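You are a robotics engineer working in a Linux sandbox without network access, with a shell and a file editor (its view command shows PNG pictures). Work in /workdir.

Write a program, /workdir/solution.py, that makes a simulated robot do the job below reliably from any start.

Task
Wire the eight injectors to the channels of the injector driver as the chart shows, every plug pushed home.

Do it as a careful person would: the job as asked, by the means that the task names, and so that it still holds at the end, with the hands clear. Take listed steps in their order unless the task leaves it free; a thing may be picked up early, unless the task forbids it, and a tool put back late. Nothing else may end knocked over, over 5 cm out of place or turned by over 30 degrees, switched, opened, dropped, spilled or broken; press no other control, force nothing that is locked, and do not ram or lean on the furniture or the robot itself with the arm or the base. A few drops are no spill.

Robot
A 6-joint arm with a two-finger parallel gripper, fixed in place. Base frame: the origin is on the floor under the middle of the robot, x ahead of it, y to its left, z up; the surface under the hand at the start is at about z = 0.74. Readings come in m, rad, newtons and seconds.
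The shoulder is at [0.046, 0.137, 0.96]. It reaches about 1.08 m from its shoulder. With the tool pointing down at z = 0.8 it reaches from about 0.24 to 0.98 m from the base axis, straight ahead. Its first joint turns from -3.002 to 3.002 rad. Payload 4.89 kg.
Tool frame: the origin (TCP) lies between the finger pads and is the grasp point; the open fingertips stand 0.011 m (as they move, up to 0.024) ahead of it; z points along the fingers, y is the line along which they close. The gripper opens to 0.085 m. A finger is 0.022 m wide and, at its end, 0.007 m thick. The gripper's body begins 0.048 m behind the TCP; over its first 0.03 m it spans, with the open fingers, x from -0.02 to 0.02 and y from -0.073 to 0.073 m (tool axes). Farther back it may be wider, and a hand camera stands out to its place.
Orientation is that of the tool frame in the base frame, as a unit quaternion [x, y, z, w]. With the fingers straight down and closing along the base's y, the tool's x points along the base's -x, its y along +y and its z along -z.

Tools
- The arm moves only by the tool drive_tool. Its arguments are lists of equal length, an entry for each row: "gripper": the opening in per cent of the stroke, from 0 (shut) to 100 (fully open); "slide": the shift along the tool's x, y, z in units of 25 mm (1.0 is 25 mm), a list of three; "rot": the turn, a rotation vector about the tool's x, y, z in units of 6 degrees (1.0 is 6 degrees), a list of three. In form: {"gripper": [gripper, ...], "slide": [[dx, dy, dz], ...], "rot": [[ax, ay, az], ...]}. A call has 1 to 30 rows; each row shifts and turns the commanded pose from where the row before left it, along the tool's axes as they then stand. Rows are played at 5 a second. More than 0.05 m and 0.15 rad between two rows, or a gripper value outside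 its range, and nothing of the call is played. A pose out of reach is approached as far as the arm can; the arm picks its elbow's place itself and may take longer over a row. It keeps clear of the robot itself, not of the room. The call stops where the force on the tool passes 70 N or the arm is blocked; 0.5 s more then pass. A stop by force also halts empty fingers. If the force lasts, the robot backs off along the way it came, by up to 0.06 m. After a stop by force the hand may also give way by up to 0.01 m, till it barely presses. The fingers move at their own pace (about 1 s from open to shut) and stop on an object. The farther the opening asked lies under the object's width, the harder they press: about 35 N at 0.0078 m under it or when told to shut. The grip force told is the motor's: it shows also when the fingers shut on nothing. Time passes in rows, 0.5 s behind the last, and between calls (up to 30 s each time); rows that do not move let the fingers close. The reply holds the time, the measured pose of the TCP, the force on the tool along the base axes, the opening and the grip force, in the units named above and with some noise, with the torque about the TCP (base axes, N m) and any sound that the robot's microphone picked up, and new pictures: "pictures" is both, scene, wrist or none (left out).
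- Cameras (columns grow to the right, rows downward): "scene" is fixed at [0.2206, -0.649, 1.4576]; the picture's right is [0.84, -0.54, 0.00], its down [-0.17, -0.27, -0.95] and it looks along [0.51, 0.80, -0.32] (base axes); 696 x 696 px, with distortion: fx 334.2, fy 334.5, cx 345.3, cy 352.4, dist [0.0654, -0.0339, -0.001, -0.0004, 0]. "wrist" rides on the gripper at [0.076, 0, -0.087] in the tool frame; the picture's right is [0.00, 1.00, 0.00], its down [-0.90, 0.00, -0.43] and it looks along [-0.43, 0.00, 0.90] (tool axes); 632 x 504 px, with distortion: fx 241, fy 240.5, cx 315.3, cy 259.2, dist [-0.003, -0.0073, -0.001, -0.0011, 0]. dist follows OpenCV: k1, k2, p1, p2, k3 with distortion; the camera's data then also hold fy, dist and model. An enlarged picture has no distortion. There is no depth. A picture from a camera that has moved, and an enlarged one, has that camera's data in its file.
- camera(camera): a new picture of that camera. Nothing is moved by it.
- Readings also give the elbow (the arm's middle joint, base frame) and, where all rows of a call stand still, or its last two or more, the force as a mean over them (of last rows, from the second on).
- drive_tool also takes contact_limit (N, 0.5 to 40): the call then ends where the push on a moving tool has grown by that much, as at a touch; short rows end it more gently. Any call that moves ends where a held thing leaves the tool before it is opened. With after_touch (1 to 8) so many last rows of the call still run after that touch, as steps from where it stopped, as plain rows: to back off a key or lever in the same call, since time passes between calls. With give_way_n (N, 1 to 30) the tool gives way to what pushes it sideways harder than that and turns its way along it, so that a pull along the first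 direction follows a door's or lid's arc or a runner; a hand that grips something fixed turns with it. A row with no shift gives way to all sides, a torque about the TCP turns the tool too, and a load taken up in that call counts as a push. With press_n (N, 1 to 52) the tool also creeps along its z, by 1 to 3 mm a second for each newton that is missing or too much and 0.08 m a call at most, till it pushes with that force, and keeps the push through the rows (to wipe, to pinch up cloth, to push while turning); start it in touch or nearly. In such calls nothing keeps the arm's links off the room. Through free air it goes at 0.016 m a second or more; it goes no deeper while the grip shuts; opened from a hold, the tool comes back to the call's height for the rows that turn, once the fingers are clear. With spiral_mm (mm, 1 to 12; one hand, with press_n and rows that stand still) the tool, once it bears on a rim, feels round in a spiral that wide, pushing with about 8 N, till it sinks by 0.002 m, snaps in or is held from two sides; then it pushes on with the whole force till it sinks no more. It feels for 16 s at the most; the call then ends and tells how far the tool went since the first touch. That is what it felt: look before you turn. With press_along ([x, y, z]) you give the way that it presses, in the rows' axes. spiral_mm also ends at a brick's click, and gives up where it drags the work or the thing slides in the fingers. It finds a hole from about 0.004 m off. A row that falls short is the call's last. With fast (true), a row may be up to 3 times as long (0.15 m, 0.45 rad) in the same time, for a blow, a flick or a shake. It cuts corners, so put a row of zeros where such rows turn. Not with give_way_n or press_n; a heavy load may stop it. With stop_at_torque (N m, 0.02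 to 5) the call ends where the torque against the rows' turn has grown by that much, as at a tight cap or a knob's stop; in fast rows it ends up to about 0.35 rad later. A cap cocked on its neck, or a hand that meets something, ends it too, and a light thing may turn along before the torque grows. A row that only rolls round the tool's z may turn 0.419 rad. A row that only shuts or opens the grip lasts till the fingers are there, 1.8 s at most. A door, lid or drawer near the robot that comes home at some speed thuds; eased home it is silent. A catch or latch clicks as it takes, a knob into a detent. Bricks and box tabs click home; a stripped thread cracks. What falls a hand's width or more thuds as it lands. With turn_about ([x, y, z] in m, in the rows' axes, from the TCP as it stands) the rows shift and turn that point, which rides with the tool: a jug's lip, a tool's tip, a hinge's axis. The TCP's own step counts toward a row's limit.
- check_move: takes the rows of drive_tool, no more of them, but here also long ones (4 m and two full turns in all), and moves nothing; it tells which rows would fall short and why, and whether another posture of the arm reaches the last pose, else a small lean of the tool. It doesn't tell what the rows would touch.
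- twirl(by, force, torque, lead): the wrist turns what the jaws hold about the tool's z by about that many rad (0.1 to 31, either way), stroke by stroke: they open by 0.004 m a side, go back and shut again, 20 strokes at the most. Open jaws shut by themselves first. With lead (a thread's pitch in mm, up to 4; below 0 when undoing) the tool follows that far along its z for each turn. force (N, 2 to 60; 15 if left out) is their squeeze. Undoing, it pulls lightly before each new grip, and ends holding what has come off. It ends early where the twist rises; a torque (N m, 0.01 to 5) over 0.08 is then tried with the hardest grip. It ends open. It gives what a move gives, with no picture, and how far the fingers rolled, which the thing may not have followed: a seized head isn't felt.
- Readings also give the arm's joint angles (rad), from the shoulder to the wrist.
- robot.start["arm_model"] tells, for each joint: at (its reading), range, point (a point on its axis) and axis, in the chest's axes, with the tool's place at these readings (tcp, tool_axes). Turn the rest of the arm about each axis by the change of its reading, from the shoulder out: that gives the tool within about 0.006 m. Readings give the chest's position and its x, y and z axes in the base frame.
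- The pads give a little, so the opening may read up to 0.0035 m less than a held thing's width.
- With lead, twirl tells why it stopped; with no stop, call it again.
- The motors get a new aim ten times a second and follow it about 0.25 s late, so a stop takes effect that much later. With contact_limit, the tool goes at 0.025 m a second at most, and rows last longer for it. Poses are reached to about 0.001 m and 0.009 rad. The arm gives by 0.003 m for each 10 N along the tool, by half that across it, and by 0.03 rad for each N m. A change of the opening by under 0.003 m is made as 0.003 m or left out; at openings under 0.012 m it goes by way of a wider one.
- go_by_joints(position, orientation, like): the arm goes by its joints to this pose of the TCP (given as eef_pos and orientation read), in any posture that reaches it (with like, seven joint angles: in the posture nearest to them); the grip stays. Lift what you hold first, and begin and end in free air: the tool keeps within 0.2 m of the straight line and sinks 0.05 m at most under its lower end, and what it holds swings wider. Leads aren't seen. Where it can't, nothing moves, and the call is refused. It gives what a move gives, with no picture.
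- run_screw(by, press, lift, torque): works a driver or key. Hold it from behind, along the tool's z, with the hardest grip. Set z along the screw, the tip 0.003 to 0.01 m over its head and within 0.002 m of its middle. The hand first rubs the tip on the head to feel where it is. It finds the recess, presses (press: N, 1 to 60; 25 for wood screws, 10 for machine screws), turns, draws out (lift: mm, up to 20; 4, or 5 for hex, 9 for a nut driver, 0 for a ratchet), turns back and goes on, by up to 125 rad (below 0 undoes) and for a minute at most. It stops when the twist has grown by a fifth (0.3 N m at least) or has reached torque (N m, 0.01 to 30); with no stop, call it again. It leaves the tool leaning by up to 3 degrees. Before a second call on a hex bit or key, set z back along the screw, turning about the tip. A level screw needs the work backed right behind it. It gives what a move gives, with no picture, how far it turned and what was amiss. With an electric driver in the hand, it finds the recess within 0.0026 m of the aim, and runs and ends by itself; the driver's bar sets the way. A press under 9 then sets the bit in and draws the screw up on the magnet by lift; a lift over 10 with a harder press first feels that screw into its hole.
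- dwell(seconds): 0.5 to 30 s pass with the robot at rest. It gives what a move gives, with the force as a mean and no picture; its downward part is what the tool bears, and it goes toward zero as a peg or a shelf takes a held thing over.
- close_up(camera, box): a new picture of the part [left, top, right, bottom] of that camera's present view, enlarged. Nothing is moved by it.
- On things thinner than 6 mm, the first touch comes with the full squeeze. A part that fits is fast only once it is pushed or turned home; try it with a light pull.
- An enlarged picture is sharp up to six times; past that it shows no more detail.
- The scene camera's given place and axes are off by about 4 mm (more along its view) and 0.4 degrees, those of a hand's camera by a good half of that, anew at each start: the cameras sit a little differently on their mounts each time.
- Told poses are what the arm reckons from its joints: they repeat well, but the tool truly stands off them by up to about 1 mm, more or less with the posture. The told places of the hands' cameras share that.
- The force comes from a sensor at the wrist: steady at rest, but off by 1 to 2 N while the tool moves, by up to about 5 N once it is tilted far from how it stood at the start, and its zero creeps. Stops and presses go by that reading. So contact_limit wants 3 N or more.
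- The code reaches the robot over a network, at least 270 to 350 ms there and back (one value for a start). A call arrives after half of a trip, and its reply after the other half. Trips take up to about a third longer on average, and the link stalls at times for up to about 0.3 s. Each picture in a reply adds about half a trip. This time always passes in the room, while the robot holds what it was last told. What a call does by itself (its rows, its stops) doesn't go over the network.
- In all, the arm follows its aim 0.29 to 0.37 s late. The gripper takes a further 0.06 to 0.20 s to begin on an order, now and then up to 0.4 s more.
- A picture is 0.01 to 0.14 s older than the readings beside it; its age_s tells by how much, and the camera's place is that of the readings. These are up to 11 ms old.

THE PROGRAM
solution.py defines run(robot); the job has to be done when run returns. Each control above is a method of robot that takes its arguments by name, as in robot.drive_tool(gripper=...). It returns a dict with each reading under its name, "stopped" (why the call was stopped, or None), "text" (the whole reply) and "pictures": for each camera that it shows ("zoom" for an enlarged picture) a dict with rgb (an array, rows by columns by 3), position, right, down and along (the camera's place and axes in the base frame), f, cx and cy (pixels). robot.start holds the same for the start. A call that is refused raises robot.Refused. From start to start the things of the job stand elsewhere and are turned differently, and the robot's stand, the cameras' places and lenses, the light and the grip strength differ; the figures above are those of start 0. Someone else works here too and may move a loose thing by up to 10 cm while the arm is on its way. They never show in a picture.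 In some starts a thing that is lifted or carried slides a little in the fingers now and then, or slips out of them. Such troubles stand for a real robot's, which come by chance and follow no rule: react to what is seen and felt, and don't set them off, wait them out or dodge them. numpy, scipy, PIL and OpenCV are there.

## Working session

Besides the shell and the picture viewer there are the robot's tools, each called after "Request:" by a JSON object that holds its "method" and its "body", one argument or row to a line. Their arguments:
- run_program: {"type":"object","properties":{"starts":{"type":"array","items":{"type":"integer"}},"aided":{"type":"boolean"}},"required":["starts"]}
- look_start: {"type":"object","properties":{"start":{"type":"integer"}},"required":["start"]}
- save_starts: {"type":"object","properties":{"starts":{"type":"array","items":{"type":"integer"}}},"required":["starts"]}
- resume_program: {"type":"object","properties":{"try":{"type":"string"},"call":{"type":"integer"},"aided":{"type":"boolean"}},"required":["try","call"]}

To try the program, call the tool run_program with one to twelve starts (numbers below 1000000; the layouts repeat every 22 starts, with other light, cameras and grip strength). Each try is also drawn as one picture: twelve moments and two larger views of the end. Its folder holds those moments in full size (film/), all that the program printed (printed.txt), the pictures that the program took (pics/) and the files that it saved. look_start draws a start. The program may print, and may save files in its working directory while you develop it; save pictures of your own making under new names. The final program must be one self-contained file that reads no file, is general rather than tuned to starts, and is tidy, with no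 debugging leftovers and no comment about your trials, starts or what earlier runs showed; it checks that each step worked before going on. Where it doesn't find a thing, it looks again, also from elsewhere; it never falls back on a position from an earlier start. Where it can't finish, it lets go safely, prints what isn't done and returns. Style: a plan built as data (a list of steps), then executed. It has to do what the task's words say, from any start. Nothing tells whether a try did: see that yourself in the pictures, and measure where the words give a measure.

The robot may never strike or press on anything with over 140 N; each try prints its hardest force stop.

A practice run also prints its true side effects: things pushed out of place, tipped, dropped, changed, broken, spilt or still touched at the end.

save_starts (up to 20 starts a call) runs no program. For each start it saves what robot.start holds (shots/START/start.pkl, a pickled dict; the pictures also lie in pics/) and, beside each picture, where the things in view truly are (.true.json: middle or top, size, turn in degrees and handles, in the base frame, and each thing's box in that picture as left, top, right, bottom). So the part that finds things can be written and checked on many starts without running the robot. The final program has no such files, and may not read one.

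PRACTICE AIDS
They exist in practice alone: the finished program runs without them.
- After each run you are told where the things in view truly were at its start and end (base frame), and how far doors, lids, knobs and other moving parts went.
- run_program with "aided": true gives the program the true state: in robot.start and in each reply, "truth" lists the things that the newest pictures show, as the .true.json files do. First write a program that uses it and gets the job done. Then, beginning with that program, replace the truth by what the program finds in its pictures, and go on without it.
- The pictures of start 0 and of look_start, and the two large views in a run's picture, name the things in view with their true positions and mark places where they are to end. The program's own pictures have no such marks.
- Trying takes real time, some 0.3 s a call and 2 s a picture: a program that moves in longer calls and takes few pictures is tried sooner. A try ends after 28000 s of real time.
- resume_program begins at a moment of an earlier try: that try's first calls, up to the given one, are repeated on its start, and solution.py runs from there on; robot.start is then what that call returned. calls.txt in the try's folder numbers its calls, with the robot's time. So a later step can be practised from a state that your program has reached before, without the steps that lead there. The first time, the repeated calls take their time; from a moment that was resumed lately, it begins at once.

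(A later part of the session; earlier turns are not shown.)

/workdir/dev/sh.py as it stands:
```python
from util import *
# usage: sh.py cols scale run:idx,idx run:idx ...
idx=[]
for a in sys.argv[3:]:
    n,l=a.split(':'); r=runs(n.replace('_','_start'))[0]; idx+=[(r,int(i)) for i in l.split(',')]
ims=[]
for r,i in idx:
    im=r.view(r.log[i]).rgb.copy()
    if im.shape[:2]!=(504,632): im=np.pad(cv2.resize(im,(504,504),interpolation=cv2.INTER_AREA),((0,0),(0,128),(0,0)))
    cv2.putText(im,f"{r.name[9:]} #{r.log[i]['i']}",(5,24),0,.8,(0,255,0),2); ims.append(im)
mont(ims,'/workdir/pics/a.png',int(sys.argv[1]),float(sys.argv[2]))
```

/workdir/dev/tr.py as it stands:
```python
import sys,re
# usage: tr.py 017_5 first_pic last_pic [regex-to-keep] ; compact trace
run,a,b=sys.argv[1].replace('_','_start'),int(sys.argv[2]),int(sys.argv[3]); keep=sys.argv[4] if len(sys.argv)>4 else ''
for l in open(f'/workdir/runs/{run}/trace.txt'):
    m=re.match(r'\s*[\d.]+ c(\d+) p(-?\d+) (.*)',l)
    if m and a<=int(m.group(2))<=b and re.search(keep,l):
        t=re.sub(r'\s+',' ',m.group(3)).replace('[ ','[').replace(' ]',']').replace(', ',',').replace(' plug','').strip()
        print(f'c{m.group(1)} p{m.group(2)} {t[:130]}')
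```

```bash
cd /workdir; cat runs/032_start142/trace.txt | cut -c1-400 | head -40; cat dev/exp_short.py; sed -n 185,200p runs/030_start142/trace.txt; python3 dev/tr.py 021_120 0 300 'hoist_and_lay|STEP|lane|bring_to_inj' | tail -50
```

```text
   0.0 c0 p-1 scene cam [0.0507, -0.4999, 1.297]
 484.2 c2 p-1    mv experiment [-126, -336, 470] 70 F [-0.2, 0.4, -0.3] w 13.0 it fell short
 484.2 c2 p-1 t: 484.2 | eef_pos: [0.1147, -0.434, 1.21] | orientation: [-0.214, 0.976, 0.011, 0.05] | force: [0.1, 0.4, -0.3] | ft_torque: [-0.04, 0.04, -0.01] | width: 0.013 | grip_force: 42.4 | joint angles: [-1.805, -0.141, 0.0, 1.515, 1.311, 1.491, -2.238] | elbow: [0.0811, 0.056, 1.3811] | out of reach, approached as far as the arm can: row 23 (row 23: the arm would meet the robot's body; sh
 486.1 c3 p-1    mv experiment [-80, -456, 440] 70 F [-0.8, 0.6, 0.3] w 13.0 
 486.1 c3 p-1 t: 486.1 | eef_pos: [0.0623, -0.5513, 1.1802] | orientation: [-0.214, 0.976, 0.011, 0.05] | force: [-0.1, 1.0, 0.3] | ft_torque: [-0.15, 0.0, -0.02] | width: 0.013 | grip_force: 42.9 | joint angles: [-1.848, 0.134, 0.0, 1.319, 1.386, 1.492, -2.281] | elbow: [0.0509, -0.056, 1.381] | joints allow a turn about the tool's z of: [5.236, -0.698] | chest position: [0.0, -0.0001, 0.96] | ch
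 486.1 c4 p-1 [1. 0. 0.] every row is in reach
 486.1 c5 p-1 [0. 1. 0.] every row is in reach
 486.1 c6 p-1 [0. 0. 1.] every row is in reach
 486.1 c7 p-1 [-1. -0. -0.] would fall short: row 4 (row 4: the arm would meet the robot's body; short by 0.014 m and 0.0 rad; no clear posture reaches the last pose from here; it does with the tool turned by [-0.105, 0.244, 0.0] rad about the base axes)
 486.1 c8 p-1 [-0. -1. -0.] every row is in reach
 486.1 c9 p-1 [-0. -0. -1.] every row is in reach
 489.5 c10 p-1    mv experiment [-80, -456, 339] 70 F [-0.2, 0.5, -0.2] w 13.0 
 489.5 c10 p-1 t: 489.5 | eef_pos: [0.0625, -0.5516, 1.0791] | orientation: [-0.213, 0.976, 0.01, 0.05] | force: [0.2, 0.5, -0.2] | ft_torque: [-0.07, 0.03, 0.0] | width: 0.013 | grip_force: 42.6 | joint angles: [-1.847, 0.136, 0.0, 1.574, 1.644, 1.492, -2.281] | elbow: [0.0511, -0.057, 1.3809] | joints allow a turn about the tool's z of: [5.236, -0.698] | chest position: [0.0, -0.0001, 0.96] | ch
 493.0 c11 p-1    mv view_from [-17, 16, 286] 0 F [-0.2, 0.2, 0.3] w 85.3 heard: thud 

def experiment(job):
    arm, b, hand = job.arm, job.bench, job.hand; arm.opening = 0
    T('scene cam', D['start']['pictures']['scene']['position'])
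    def say(): T(arm.reading['text'].replace('\n', ' | ')[:900])
    poses = [b.over_rig(-0.185, y, 0.53, 6, 70) for y in (0.456, -0.456)]
    arm.move(*poses, pace=0.03); say()
    arm.move(b.over_rig(-0.08, -0.456, 0.44, 6, 70), pace=0.03); say()
    for d in np.r_[np.eye(3), -np.eye(3)]:
        r = arm.robot.check_move(gripper=[0]*4, slide=[(TOOL_AXES @ (d @ arm.pose.axes)).tolist()]*4, rot=[[0, 0, 0]]*4); T(d, r['text'].replace('\n', ' | ')[:500])
    arm.move(shifted(arm.aim, -0.1*UP), pace=0.03); say()
 436.7 c248 p99   saw red flat plug  [-72, 127, 6] -107 0.84 
 436.7 c249 p100   saw red pin plug  [-112, 141, 6] -109 0.82 
 436.7 c250 p101   trace red [inf inf] touches
 436.7 c250 p101  chose red pin plug hoist
 444.4 c252 p102  lane [[-90.0, -241.0], [-100.0, -481.0]]
 449.4 c254 p103   saw red pin plug  [-112, 141, 6] -107 0.91 
 456.2 c257 p103   grip red pin plug True [-110, 147, 29] -107 13.3
 466.6 c259 p103    mv climb [-109, 208, 210] -107 F [0.1, 0.7, -0.4] w 13.0 
 471.1 c260 p103    mv hoist_and_lay [-109, 209, 529] -107 F [-0.3, 0.7, 0.1] w 13.0 
 483.9 c262 p103    mv hoist_and_lay [-127, -339, 469] 70 F [0.1, 0.6, -0.8] w 13.0 it fell short
 483.9 c262 p103 SETBACK the arm did not arrive: it fell short
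 486.9 c264 p104    mv lay_down [-131, -460, 485] 70 F [0.1, 0.4, -0.3] w 13.0 it fell short
 488.6 c265 p104    mv let_go [-131, -460, 484] 70 F [-0.1, 0.2, -0.1] w 31.0 heard: thud 
 489.7 c266 p104    mv let_go [-131, -460, 486] 70 F [0.1, 0.3, -0.2] w 31.0 it fell short
 489.7 c266 p104 STEP plug_channel H
 491.5 c267 p104    mv view_from [-131, -460, 486] 70 F [0.1, 0.4, -0.4] w 85.3 it fell short
c128 p51 mv bring_to_injector [-81,-270,65] -52 F [0.1,-0.6,-0.9] w 16.8
c130 p51 mv bring_to_injector [47,23,169] 0 F [-0.3,0.1,-1.0] w 16.8
c138 p52 STEP_channel F
c151 p63 lane [[-90.0,-229.0],[-100.0,-469.0]]
c158 p64 mv hoist_and_lay [64,-264,531] 85 F [-0.0,-0.2,-0.3] w 12.7
c159 p64 mv hoist_and_lay [-81,-448,441] 70 F [0.5,0.1,-0.8] w 12.7
c160 p64 mv hoist_and_lay [-92,-232,59] 70 F [0.4,-0.1,-0.2] w 12.7
c169 p65 STEP_injector F
c178 p71 lane [[-90.0,-219.0],[-80.0,-469.0]]
c184 p72 mv bring_to_injector [-127,-353,64] -78 F [0.0,0.0,-0.3] w 16.8
c186 p72 mv bring_to_injector [47,-22,169] 0 F [0.2,-0.2,-0.4] w 17.2
c194 p73 STEP_channel G
c212 p88 lane [[-90.0,-225.0],[-100.0,-465.0]]
c221 p90 mv hoist_and_lay [140,-272,530] 85 F [0.1,0.1,-0.4] w 12.7
c222 p90 mv hoist_and_lay [-81,-444,440] 70 F [0.8,-0.0,-0.8] w 12.7
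c223 p90 mv hoist_and_lay [-92,-227,60] 70 F [0.5,0.2,-0.8] w 12.7
c232 p91 STEP_injector G
c241 p97 lane [[-90.0,-225.0],[-60.0,-465.0]]
c247 p98 mv bring_to_injector [-118,-363,64] -67 F [0.9,-0.2,-0.4] w 16.8
c249 p98 mv bring_to_injector [48,-69,169] 0 F [-0.1,-0.1,-0.4] w 17.2
c257 p99 STEP_channel H
c272 p110 lane [[-90.0,-241.0],[-100.0,-481.0]]
c288 p112 STEP_injector H
c297 p118 lane [[-90.0,-241.0],[-100.0,-481.0]]
c317 p125 lane [[-90.0,-241.0],[-100.0,-481.0]]
c323 p126 mv bring_to_injector [-55,-244,64] -16 F [0.5,-0.2,-1.1] w 17.2
c325 p126 mv bring_to_injector [48,-161,168] 0 F [0.4,0.3,-0.3] w 16.8
c333 p127 STEP_channel C
c340 p132 lane [[-90.0,149.0],[-60.0,389.0]]
c356 p134 STEP_injector C
c363 p138 lane [[-80.0,149.0],[-100.0,389.0]]
c369 p139 mv bring_to_injector [-84,200,64] 39 F [0.4,-0.3,-0.7] w 16.8
c371 p139 mv bring_to_injector [48,-115,169] 0 F [-0.2,0.4,-1.0] w 16.8
c379 p140 STEP_channel B
c386 p145 lane [[-90.0,195.0],[-100.0,435.0]]
c402 p147 STEP_injector B
c411 p153 lane [[-90.0,195.0],[-100.0,435.0]]
c418 p154 mv bring_to_injector [-70,298,70] 33 F [0.4,-0.2,-0.3] w 17.2
c420 p154 mv bring_to_injector [48,115,169] 0 F [0.1,-0.2,-0.5] w 16.8
c428 p155 STEP_channel A
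c437 p161 lane [[-90.0,241.0],[-100.0,481.0]]
c446 p163 mv hoist_and_lay [237,146,531] -51 F [-0.4,-0.3,-0.8] w 13.2
c447 p163 mv hoist_and_lay [-80,461,440] -70 F [0.1,-0.5,-0.7] w 13.2
c448 p163 mv hoist_and_lay [-91,245,59] -70 F [-0.2,-0.4,-0.2] w 12.7
c457 p164 STEP_injector A
c465 p169 lane [[-90.0,241.0],[-100.0,481.0]]
c471 p170 mv bring_to_injector [-110,365,64] 60 F [0.0,0.3,-0.3] w 16.8
c473 p170 mv bring_to_injector [48,161,168] 0 F [-0.5,-0.2,-0.8] w 16.8
c481 p171 STEP inspect
c485 p173 STEP withdraw
```

```bash
cd /workdir; grep -n "STEP\|SETBACK\|EDGE\|grip \|thud\|left the" runs/030_start139/trace.txt | cut -c1-150 | sed -n '45,140p'; grep -c EDGE runs/0{18,19,21,25,30}_*/trace.txt | grep -v ":0"
```

```text
286: 714.4 c393 p180 STEP plug_injector H
293: 745.5 c406 p186   grip green flat plug True [-209, -443, 29] -118 16.8
305: 779.4 c418 p188 STEP plug_channel C
318: 809.0 c440 p202   grip red pin plug True [-128, 223, 29] -79 13.3
329: 829.0 c452 p204 STEP plug_injector C
337: 858.5 c466 p211   grip red flat plug True [-79, 211, 30] 42 17.2
349: 885.7 c478 p213 STEP plug_channel B
360: 917.0 c499 p225   grip yellow flat plug True [107, 269, 30] -88 17.2
361: 920.2 c501 p225    mv hoist_and_lay [107, 273, 159] -88 F [-0.4, -0.7, -1.0] w 0.0 heard: thud stopped in row 5: the held thing left the tool; th
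362: 920.2 c501 p225 SETBACK the arm did not arrive: stopped in row 5: the held thing left the tool; the commanded pose is now the measured one
363: 923.8 c504 p226 STEP plug_channel B
373: 950.3 c522 p237    mv grip [-10, 318, 37] -112 F [-0.3, -0.4, 0.9] w 21.5 stopped in row 1: the force on the tool changed by as much as was aske
374: 951.5 c523 p237   grip blue pin plug False [-11, 320, 53] -112 21.8
375: 955.2 c525 p237    mv grip [-16, 303, 38] -112 F [-0.8, 0.5, 1.8] w 21.5 stopped in row 1: the force on the tool changed by as much as was aske
376: 956.5 c526 p237   grip blue nose plug False [-15, 304, 54] -112 21.8
377: 963.6 c529 p237   grip blue cord plug True [3, 351, 25] -112 2.7
385:1006.7 c543 p240   saw blue flat plug EDGE [-103, 410, 8] 79 0.93 
388:1021.9 c550 p242   grip blue pin plug True [-76, 161, 30] -88 14.8
394:1044.7 c561 p245   saw blue flat plug EDGE [-103, 410, 8] 79 0.93 
397:1057.8 c568 p247   grip blue pin plug True [-85, 188, 29] 5 12.9
408:1076.5 c580 p249 STEP plug_injector B
410:1091.8 c584 p251   saw blue flat plug EDGE [-102, 411, 8] 79 0.93 
414:1100.0 c590 p255   saw blue flat plug EDGE [-102, 411, 8] 78 0.93 
415:1109.7 c595 p255   grip blue flat plug False [-103, 403, 55] 78 21.8
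416:1118.0 c600 p255   grip blue nose plug False [-100, 420, 54] 78 21.5
417:1128.3 c605 p255   grip blue cord plug False [-111, 368, 50] 78 8.2
422:1137.2 c608 p255 SETBACK the fingers do not get at the blue flat plug
423:1137.2 c609 p256 STEP plug_injector B
429:1156.7 c621 p262   grip blue flat plug True [-106, 399, 30] 78 16.8
441:1187.4 c633 p264 STEP plug_channel A
448:1203.7 c644 p270    mv grip [29, 303, 36] -64 F [-0.0, -0.3, -1.2] w 21.8 stopped in row 1: the force on the tool changed by as much as was aske
449:1204.9 c645 p270   grip yellow pin plug False [28, 305, 54] -64 22.2
450:1210.5 c648 p270   grip yellow nose plug True [36, 288, 30] -64 13.3
463:1269.5 c671 p277   grip yellow pin plug True [-107, 258, 29] -69 13.3
474:1289.7 c683 p279 STEP plug_injector A
477:1304.3 c688 p282   saw yellow flat plug EDGE [-100, 226, 8] 96 0.09 
478:1304.3 c689 p283   saw yellow flat plug EDGE [-49, 151, 8] 180 0.13 
482:1323.9 c699 p286   grip yellow flat plug False [-176, 426, 54] 108 26.1
483:1332.5 c704 p286   grip yellow nose plug False [-182, 441, 54] 108 26.1
484:1339.5 c707 p286   grip yellow cord plug True [-166, 394, 25] 107 5.9
489:1362.2 c717 p288   saw yellow flat plug EDGE [-65, 249, 8] -4 0.91 
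491:1362.2 c719 p290   saw yellow flat plug EDGE [-49, 151, 8] 177 0.09 
494:1369.6 c724 p293   saw yellow flat plug EDGE [-65, 249, 8] -5 0.89 
495:1376.4 c727 p293   grip yellow flat plug True [-70, 248, 30] -5 13.3
500:1396.4 c737 p295   saw yellow flat plug EDGE [-100, 277, 8] 17 0.91 
501:1396.4 c738 p296   saw yellow flat plug EDGE [-133, 213, 8] -117 0.14 
502:1396.4 c739 p297   saw yellow flat plug EDGE [-51, 150, 8] 173 0.09 
503:1396.4 c740 p298   saw yellow flat plug EDGE [-98, 156, 8] 167 0.14 
505:1403.8 c744 p300   saw yellow flat plug EDGE [-100, 276, 8] 19 0.84 
506:1410.7 c747 p300   grip yellow flat plug True [-105, 275, 29] 19 13.3
513:1445.0 c760 p301   grip yellow pin plug True [-22, 161, 48] 0 12.9
529:1493.8 c776 p303 SETBACK the flat plug does not come to lie within reach
530:1493.8 c777 p304 STEP plug_injector A
533:1509.7 c782 p307   saw yellow flat plug EDGE [-86, 245, 8] -135 0.1 
534:1509.7 c783 p308   saw yellow flat plug EDGE [-49, 152, 8] 179 0.11 
535:1509.7 c784 p309   saw yellow flat plug EDGE [-92, 214, 8] -102 0.08 
538:1528.7 c793 p311   grip yellow flat plug False [-114, 424, 54] 81 26.1
539:1537.3 c798 p311   grip yellow nose plug False [-111, 440, 54] 81 26.1
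540:1547.6 c803 p311   grip yellow cord plug False [-120, 390, 50] 81 8.2
545:1556.7 c806 p311 SETBACK the fingers do not get at the yellow flat plug
546:1556.7 c807 p312 STEP plug_injector A
548:1561.5 c811 p315   saw yellow flat plug EDGE [-87, 242, 8] -135 0.1 
549:1561.5 c812 p316   saw yellow flat plug EDGE [-92, 214, 8] -103 0.09 
550:1561.5 c813 p317   saw yellow flat plug EDGE [-49, 152, 8] 179 0.11 
553:1580.3 c822 p319   grip yellow flat plug False [-117, 419, 54] 78 26.1
554:1589.3 c827 p319   grip yellow nose plug False [-113, 434, 54] 78 26.1
555:1596.2 c830 p319   grip yellow cord plug True [-124, 386, 25] 78 5.5
560:1618.0 c840 p321   saw yellow flat plug EDGE [-62, 257, 8] -2 0.92 
562:1618.0 c842 p323   saw yellow flat plug EDGE [-48, 150, 8] -176 0.1 
565:1625.5 c847 p326   saw yellow flat plug EDGE [-62, 256, 8] -2 0.89 
566:1632.3 c850 p326   grip yellow flat plug True [-67, 256, 29] -2 13.3
573:1666.2 c863 p327   grip yellow pin plug True [-21, 161, 48] 0 12.9
591:1729.7 c884 p332   saw yellow flat plug EDGE [-86, 246, 8] -134 0.1 
592:1729.7 c885 p333   saw yellow flat plug EDGE [-93, 212, 8] 115 0.07 
593:1729.7 c886 p334   saw yellow flat plug EDGE [-49, 154, 8] 165 0.09 
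596:1748.5 c895 p336   grip yellow flat plug False [-97, 423, 54] 72 26.1
597:1757.1 c900 p336   grip yellow nose plug False [-92, 438, 54] 72 26.1
598:1764.1 c903 p336   grip yellow cord plug True [-107, 392, 26] 72 5.9
602:1774.7 c909 p336 SETBACK the flat plug does not come to lie within reach
603:1774.7 c910 p337 STEP plug_injector A
605:1786.0 c914 p339   saw yellow flat plug EDGE [-63, 255, 8] -4 0.91 
606:1786.0 c915 p340   saw yellow flat plug EDGE [-131, 216, 8] -150 0.14 
607:1786.0 c916 p341   saw yellow flat plug EDGE [-121, 223, 8] 28 0.23 
608:1786.0 c917 p342   saw yellow flat plug EDGE [-52, 150, 8] -173 0.11 
610:1793.3 c921 p344   saw yellow flat plug EDGE [-62, 255, 8] -3 0.89 
611:1800.2 c924 p344   grip yellow flat plug True [-67, 255, 29] -3 13.3
616:1820.2 c934 p346   saw yellow flat plug EDGE [-115, 296, 8] 34 0.91 
618:1820.2 c936 p348   saw yellow flat plug EDGE [-136, 219, 8] 51 0.12 
619:1820.2 c937 p349   saw yellow flat plug EDGE [-51, 150, 8] -173 0.13 
621:1827.9 c941 p351   saw yellow flat plug EDGE [-114, 296, 8] 33 0.78 
622:1834.9 c944 p351   grip yellow flat plug True [-119, 293, 29] 33 13.3
629:1869.2 c957 p352   grip yellow pin plug True [-21, 161, 48] 0 13.3
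646:1932.4 c977 p356   saw yellow flat plug EDGE [-80, 411, 8] 57 0.91 
647:1932.4 c978 p357   saw yellow flat plug EDGE [-92, 232, 8] -126 0.09 
648:1932.4 c979 p358   saw yellow flat plug EDGE [-49, 151, 8] 180 0.11 
649:1932.4 c980 p359   saw yellow flat plug EDGE [-96, 214, 8] -101 0.08 
runs/018_start1/trace.txt:1
runs/018_start10/trace.txt:3
runs/018_start4/trace.txt:5
runs/018_start5/trace.txt:1
runs/018_start6/trace.txt:1
runs/018_start7/trace.txt:1
runs/018_start8/trace.txt:1
runs/019_start11/trace.txt:2
runs/019_start12/trace.txt:3
runs/019_start14/trace.txt:2
runs/019_start15/trace.txt:4
runs/019_start16/trace.txt:2
runs/019_start17/trace.txt:2
runs/019_start19/trace.txt:6
runs/019_start20/trace.txt:2
runs/019_start21/trace.txt:2
runs/021_start110/trace.txt:2
runs/021_start111/trace.txt:3
runs/021_start112/trace.txt:3
runs/021_start113/trace.txt:3
runs/021_start114/trace.txt:3
runs/021_start116/trace.txt:1
runs/021_start117/trace.txt:1
runs/021_start118/trace.txt:7
runs/021_start119/trace.txt:1
runs/021_start120/trace.txt:4
runs/021_start121/trace.txt:2
runs/025_start122/trace.txt:3
runs/025_start123/trace.txt:1
runs/025_start125/trace.txt:13
runs/025_start128/trace.txt:2
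runs/025_start130/trace.txt:3
runs/030_start132/trace.txt:8
runs/030_start133/trace.txt:11
runs/030_start134/trace.txt:7
runs/030_start135/trace.txt:6
runs/030_start136/trace.txt:12
runs/030_start137/trace.txt:6
runs/030_start138/trace.txt:10
runs/030_start139/trace.txt:161
runs/030_start140/trace.txt:8
runs/030_start141/trace.txt:10
runs/030_start142/trace.txt:5
runs/030_start147/trace.txt:14
```

```bash
cd /workdir; sed -n '386,428p;474,512p' runs/030_start139/trace.txt | cut -c1-170; cd dev; python3 sh.py 4 0.6 030_139:242,247,255,262,286,293,311,336
```

```text
1010.0 c545 p241  lane [[-90.0, 195.0], [-150.0, 455.0]]
1014.8 c547 p242   saw blue pin plug  [-77, 160, 10] -88 0.89 TILT-12
1021.9 c550 p242   grip blue pin plug True [-76, 161, 30] -88 14.8
1026.8 c552 p242    mv draw_in [-93, 195, 60] 0 F [-0.0, -0.1, -1.1] w 15.2 
1028.0 c553 p242    mv lay_down [-93, 194, 60] 0 F [-0.1, -0.1, -0.9] w 15.2 
1030.1 c554 p242    mv lay_down [-90, 195, 35] 0 F [0.1, -0.5, -0.2] w 14.8 
1042.4 c557 p242    mv climb [-94, 255, 209] 0 F [0.1, -0.4, -1.6] w 32.8 
1044.7 c560 p244   saw blue pin plug  [-79, 189, 6] 5 0.84 
1044.7 c561 p245   saw blue flat plug EDGE [-103, 410, 8] 79 0.93 
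1047.9 c563 p246  lane [[-90.0, 195.0], [-150.0, 465.0]]
1050.9 c565 p247   saw blue pin plug  [-80, 188, 6] 5 0.85 
1057.8 c568 p247   grip blue pin plug True [-85, 188, 29] 5 12.9
1060.4 c570 p247    mv draw_in [-93, 195, 59] 0 F [0.6, -1.0, -0.1] w 12.9 
1062.6 c571 p247    mv bring_to_channel [-48, 115, 53] 0 F [-0.4, 0.1, -0.6] w 12.9 
1062.6 c572 p248   socket pin [ 0.6  0.2 -0.1] 0.89
1062.6 c572 p248   held pin [ 17.3  -0.  -24.5] tip [ 1.  -0.2  0.1] [-0.4  1.7  0.1] 0.84
1065.3 c573 p248    adv -19.0 [-18.7   0.1   0.6] [ 0.5  0.6 -0.2] 12.9
1067.3 c574 p248    adv -11.0 [-12.1  -0.4   0.2] [-3.5 -0.9  1.8] 12.9
1069.1 c575 p248    adv -8.0 [-9.2 -0.4  0.1] [-6.4 -2.4  0.8] 12.9
1071.5 c576 p248    adv 7.0 [-0.1 -0.4 -1.3] [-21.2  -2.    1.1] 13.3 heard: snap
1073.5 c577 p248    adv 0.9 [-0.1 -0.4 -0.2] [-2.5 -2.2  0.2] 13.3
1076.5 c580 p249   gap pin 0.2
1076.5 c580 p249 STEP plug_injector B
1089.5 c581 p249    mv climb [-40, 253, 210] 0 F [0.7, -0.0, 0.0] w 21.8 
1091.8 c584 p251   saw blue flat plug EDGE [-102, 411, 8] 79 0.93 
1091.8 c585 p252   saw blue flat plug  [-142, 191, 6] 133 0.06 
1091.8 c586 p253   saw blue flat plug  [-47, 107, 6] 178 0.08 
1095.7 c588 p254  lane [[-80.0, 205.0], [-150.0, 465.0]]
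1100.0 c590 p255   saw blue flat plug EDGE [-102, 411, 8] 78 0.93 
1109.7 c595 p255   grip blue flat plug False [-103, 403, 55] 78 21.8
1118.0 c600 p255   grip blue nose plug False [-100, 420, 54] 78 21.5
1128.3 c605 p255   grip blue cord plug False [-111, 368, 50] 78 8.2
1132.3 c606 p255    mv rake [-95, 442, 54] 78 F [0.8, -0.6, -0.2] w 21.8 
1136.0 c607 p255    mv rake [-103, 405, 29] 78 F [1.6, 0.4, 0.0] w 21.8 
1137.2 c608 p255    mv rake [-103, 403, 54] 78 F [0.1, -0.0, -1.4] w 21.8 
1137.2 c608 p255   RAKED blue flat plug
1137.2 c608 p255 SETBACK the fingers do not get at the blue flat plug
1137.2 c609 p256 STEP plug_injector B
1141.8 c612 p258   saw blue flat plug  [-104, 404, 6] 75 0.93 
1141.8 c613 p259   saw blue flat plug  [-146, 190, 6] 135 0.06 
1141.8 c614 p260   saw blue flat plug  [-47, 109, 6] 172 0.08 
1145.4 c616 p261  lane [[-90.0, 195.0], [-150.0, 455.0]]
1149.8 c618 p262   saw blue flat plug  [-105, 405, 6] 78 0.94 
1289.7 c683 p279 STEP plug_injector A
1302.6 c684 p279    mv climb [-40, 300, 210] 1 F [0.8, -0.0, -0.9] w 21.8 
1304.3 c687 p281   saw yellow flat plug  [-177, 433, 6] 112 0.72 
1304.3 c688 p282   saw yellow flat plug EDGE [-100, 226, 8] 96 0.09 
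1304.3 c689 p283   saw yellow flat plug EDGE [-49, 151, 8] 180 0.13 
1304.3 c690 p284   saw yellow flat plug  [-118, 314, 6] 137 0.06 
1308.7 c692 p285  lane [[-90.0, 241.0], [-100.0, 481.0]]
1313.8 c694 p286   saw yellow flat plug  [-179, 433, 6] 108 0.68 
1323.9 c699 p286   grip yellow flat plug False [-176, 426, 54] 108 26.1
1332.5 c704 p286   grip yellow nose plug False [-182, 441, 54] 108 26.1
1339.5 c707 p286   grip yellow cord plug True [-166, 394, 25] 107 5.9
1345.0 c709 p286    mv draw_in [-93, 240, 59] 0 F [0.6, 0.4, -1.2] w 5.9 
1346.3 c710 p286    mv lay_down [-93, 241, 59] 0 F [0.6, 0.5, -1.5] w 5.9 
1348.3 c711 p286    mv lay_down [-91, 241, 34] 0 F [1.1, 0.1, -0.4] w 5.9 
1360.6 c714 p286    mv climb [-93, 300, 210] 0 F [0.6, -0.1, -1.2] w 30.8 
1362.2 c717 p288   saw yellow flat plug EDGE [-65, 249, 8] -4 0.91 
1362.2 c718 p289   saw yellow flat plug  [-125, 206, 6] -127 0.14 
1362.2 c719 p290   saw yellow flat plug EDGE [-49, 151, 8] 177 0.09 
1362.2 c720 p291   saw yellow flat plug  [-122, 212, 10] 36 0.15 TILT12
1366.5 c722 p292  lane [[-90.0, 241.0], [-100.0, 481.0]]
1369.6 c724 p293   saw yellow flat plug EDGE [-65, 249, 8] -5 0.89 
1376.4 c727 p293   grip yellow flat plug True [-70, 248, 30] -5 13.3
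1379.1 c729 p293    mv draw_in [-92, 241, 60] 0 F [1.0, 0.6, -0.8] w 13.3 
1380.3 c730 p293    mv lay_down [-92, 241, 60] 0 F [1.0, 0.4, -0.8] w 13.3 
1382.4 c731 p293    mv lay_down [-90, 241, 34] 0 F [0.6, -0.0, -0.3] w 12.9 
1394.8 c734 p293    mv climb [-94, 300, 210] 0 F [1.5, -0.5, -0.8] w 30.8 
1396.4 c737 p295   saw yellow flat plug EDGE [-100, 277, 8] 17 0.91 
1396.4 c738 p296   saw yellow flat plug EDGE [-133, 213, 8] -117 0.14 
1396.4 c739 p297   saw yellow flat plug EDGE [-51, 150, 8] 173 0.09 
1396.4 c740 p298   saw yellow flat plug EDGE [-98, 156, 8] 167 0.14 
1400.8 c742 p299  lane [[-90.0, 241.0], [-100.0, 481.0]]
1403.8 c744 p300   saw yellow flat plug EDGE [-100, 276, 8] 19 0.84 
1410.7 c747 p300   grip yellow flat plug True [-105, 275, 29] 19 13.3
1413.9 c749 p300    mv draw_in [-92, 241, 59] 0 F [1.0, -0.3, -1.1] w 13.3 
1415.1 c750 p300    mv lay_down [-92, 241, 60] 0 F [0.9, -0.4, -1.1] w 13.3 
1417.1 c751 p300    mv lay_down [-90, 241, 34] 0 F [1.0, 0.1, -0.5] w 13.3 
1429.4 c754 p300    mv climb [-94, 300, 211] 0 F [0.7, -0.0, -1.2] w 30.8 
1431.8 c756 p301  lane [[-90.0, 241.0], [-100.0, 481.0]]
1434.3 c757 p301    mv draw_out [-60, 301, 68] 0 F [0.4, -0.0, -0.4] w 21.8 
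```

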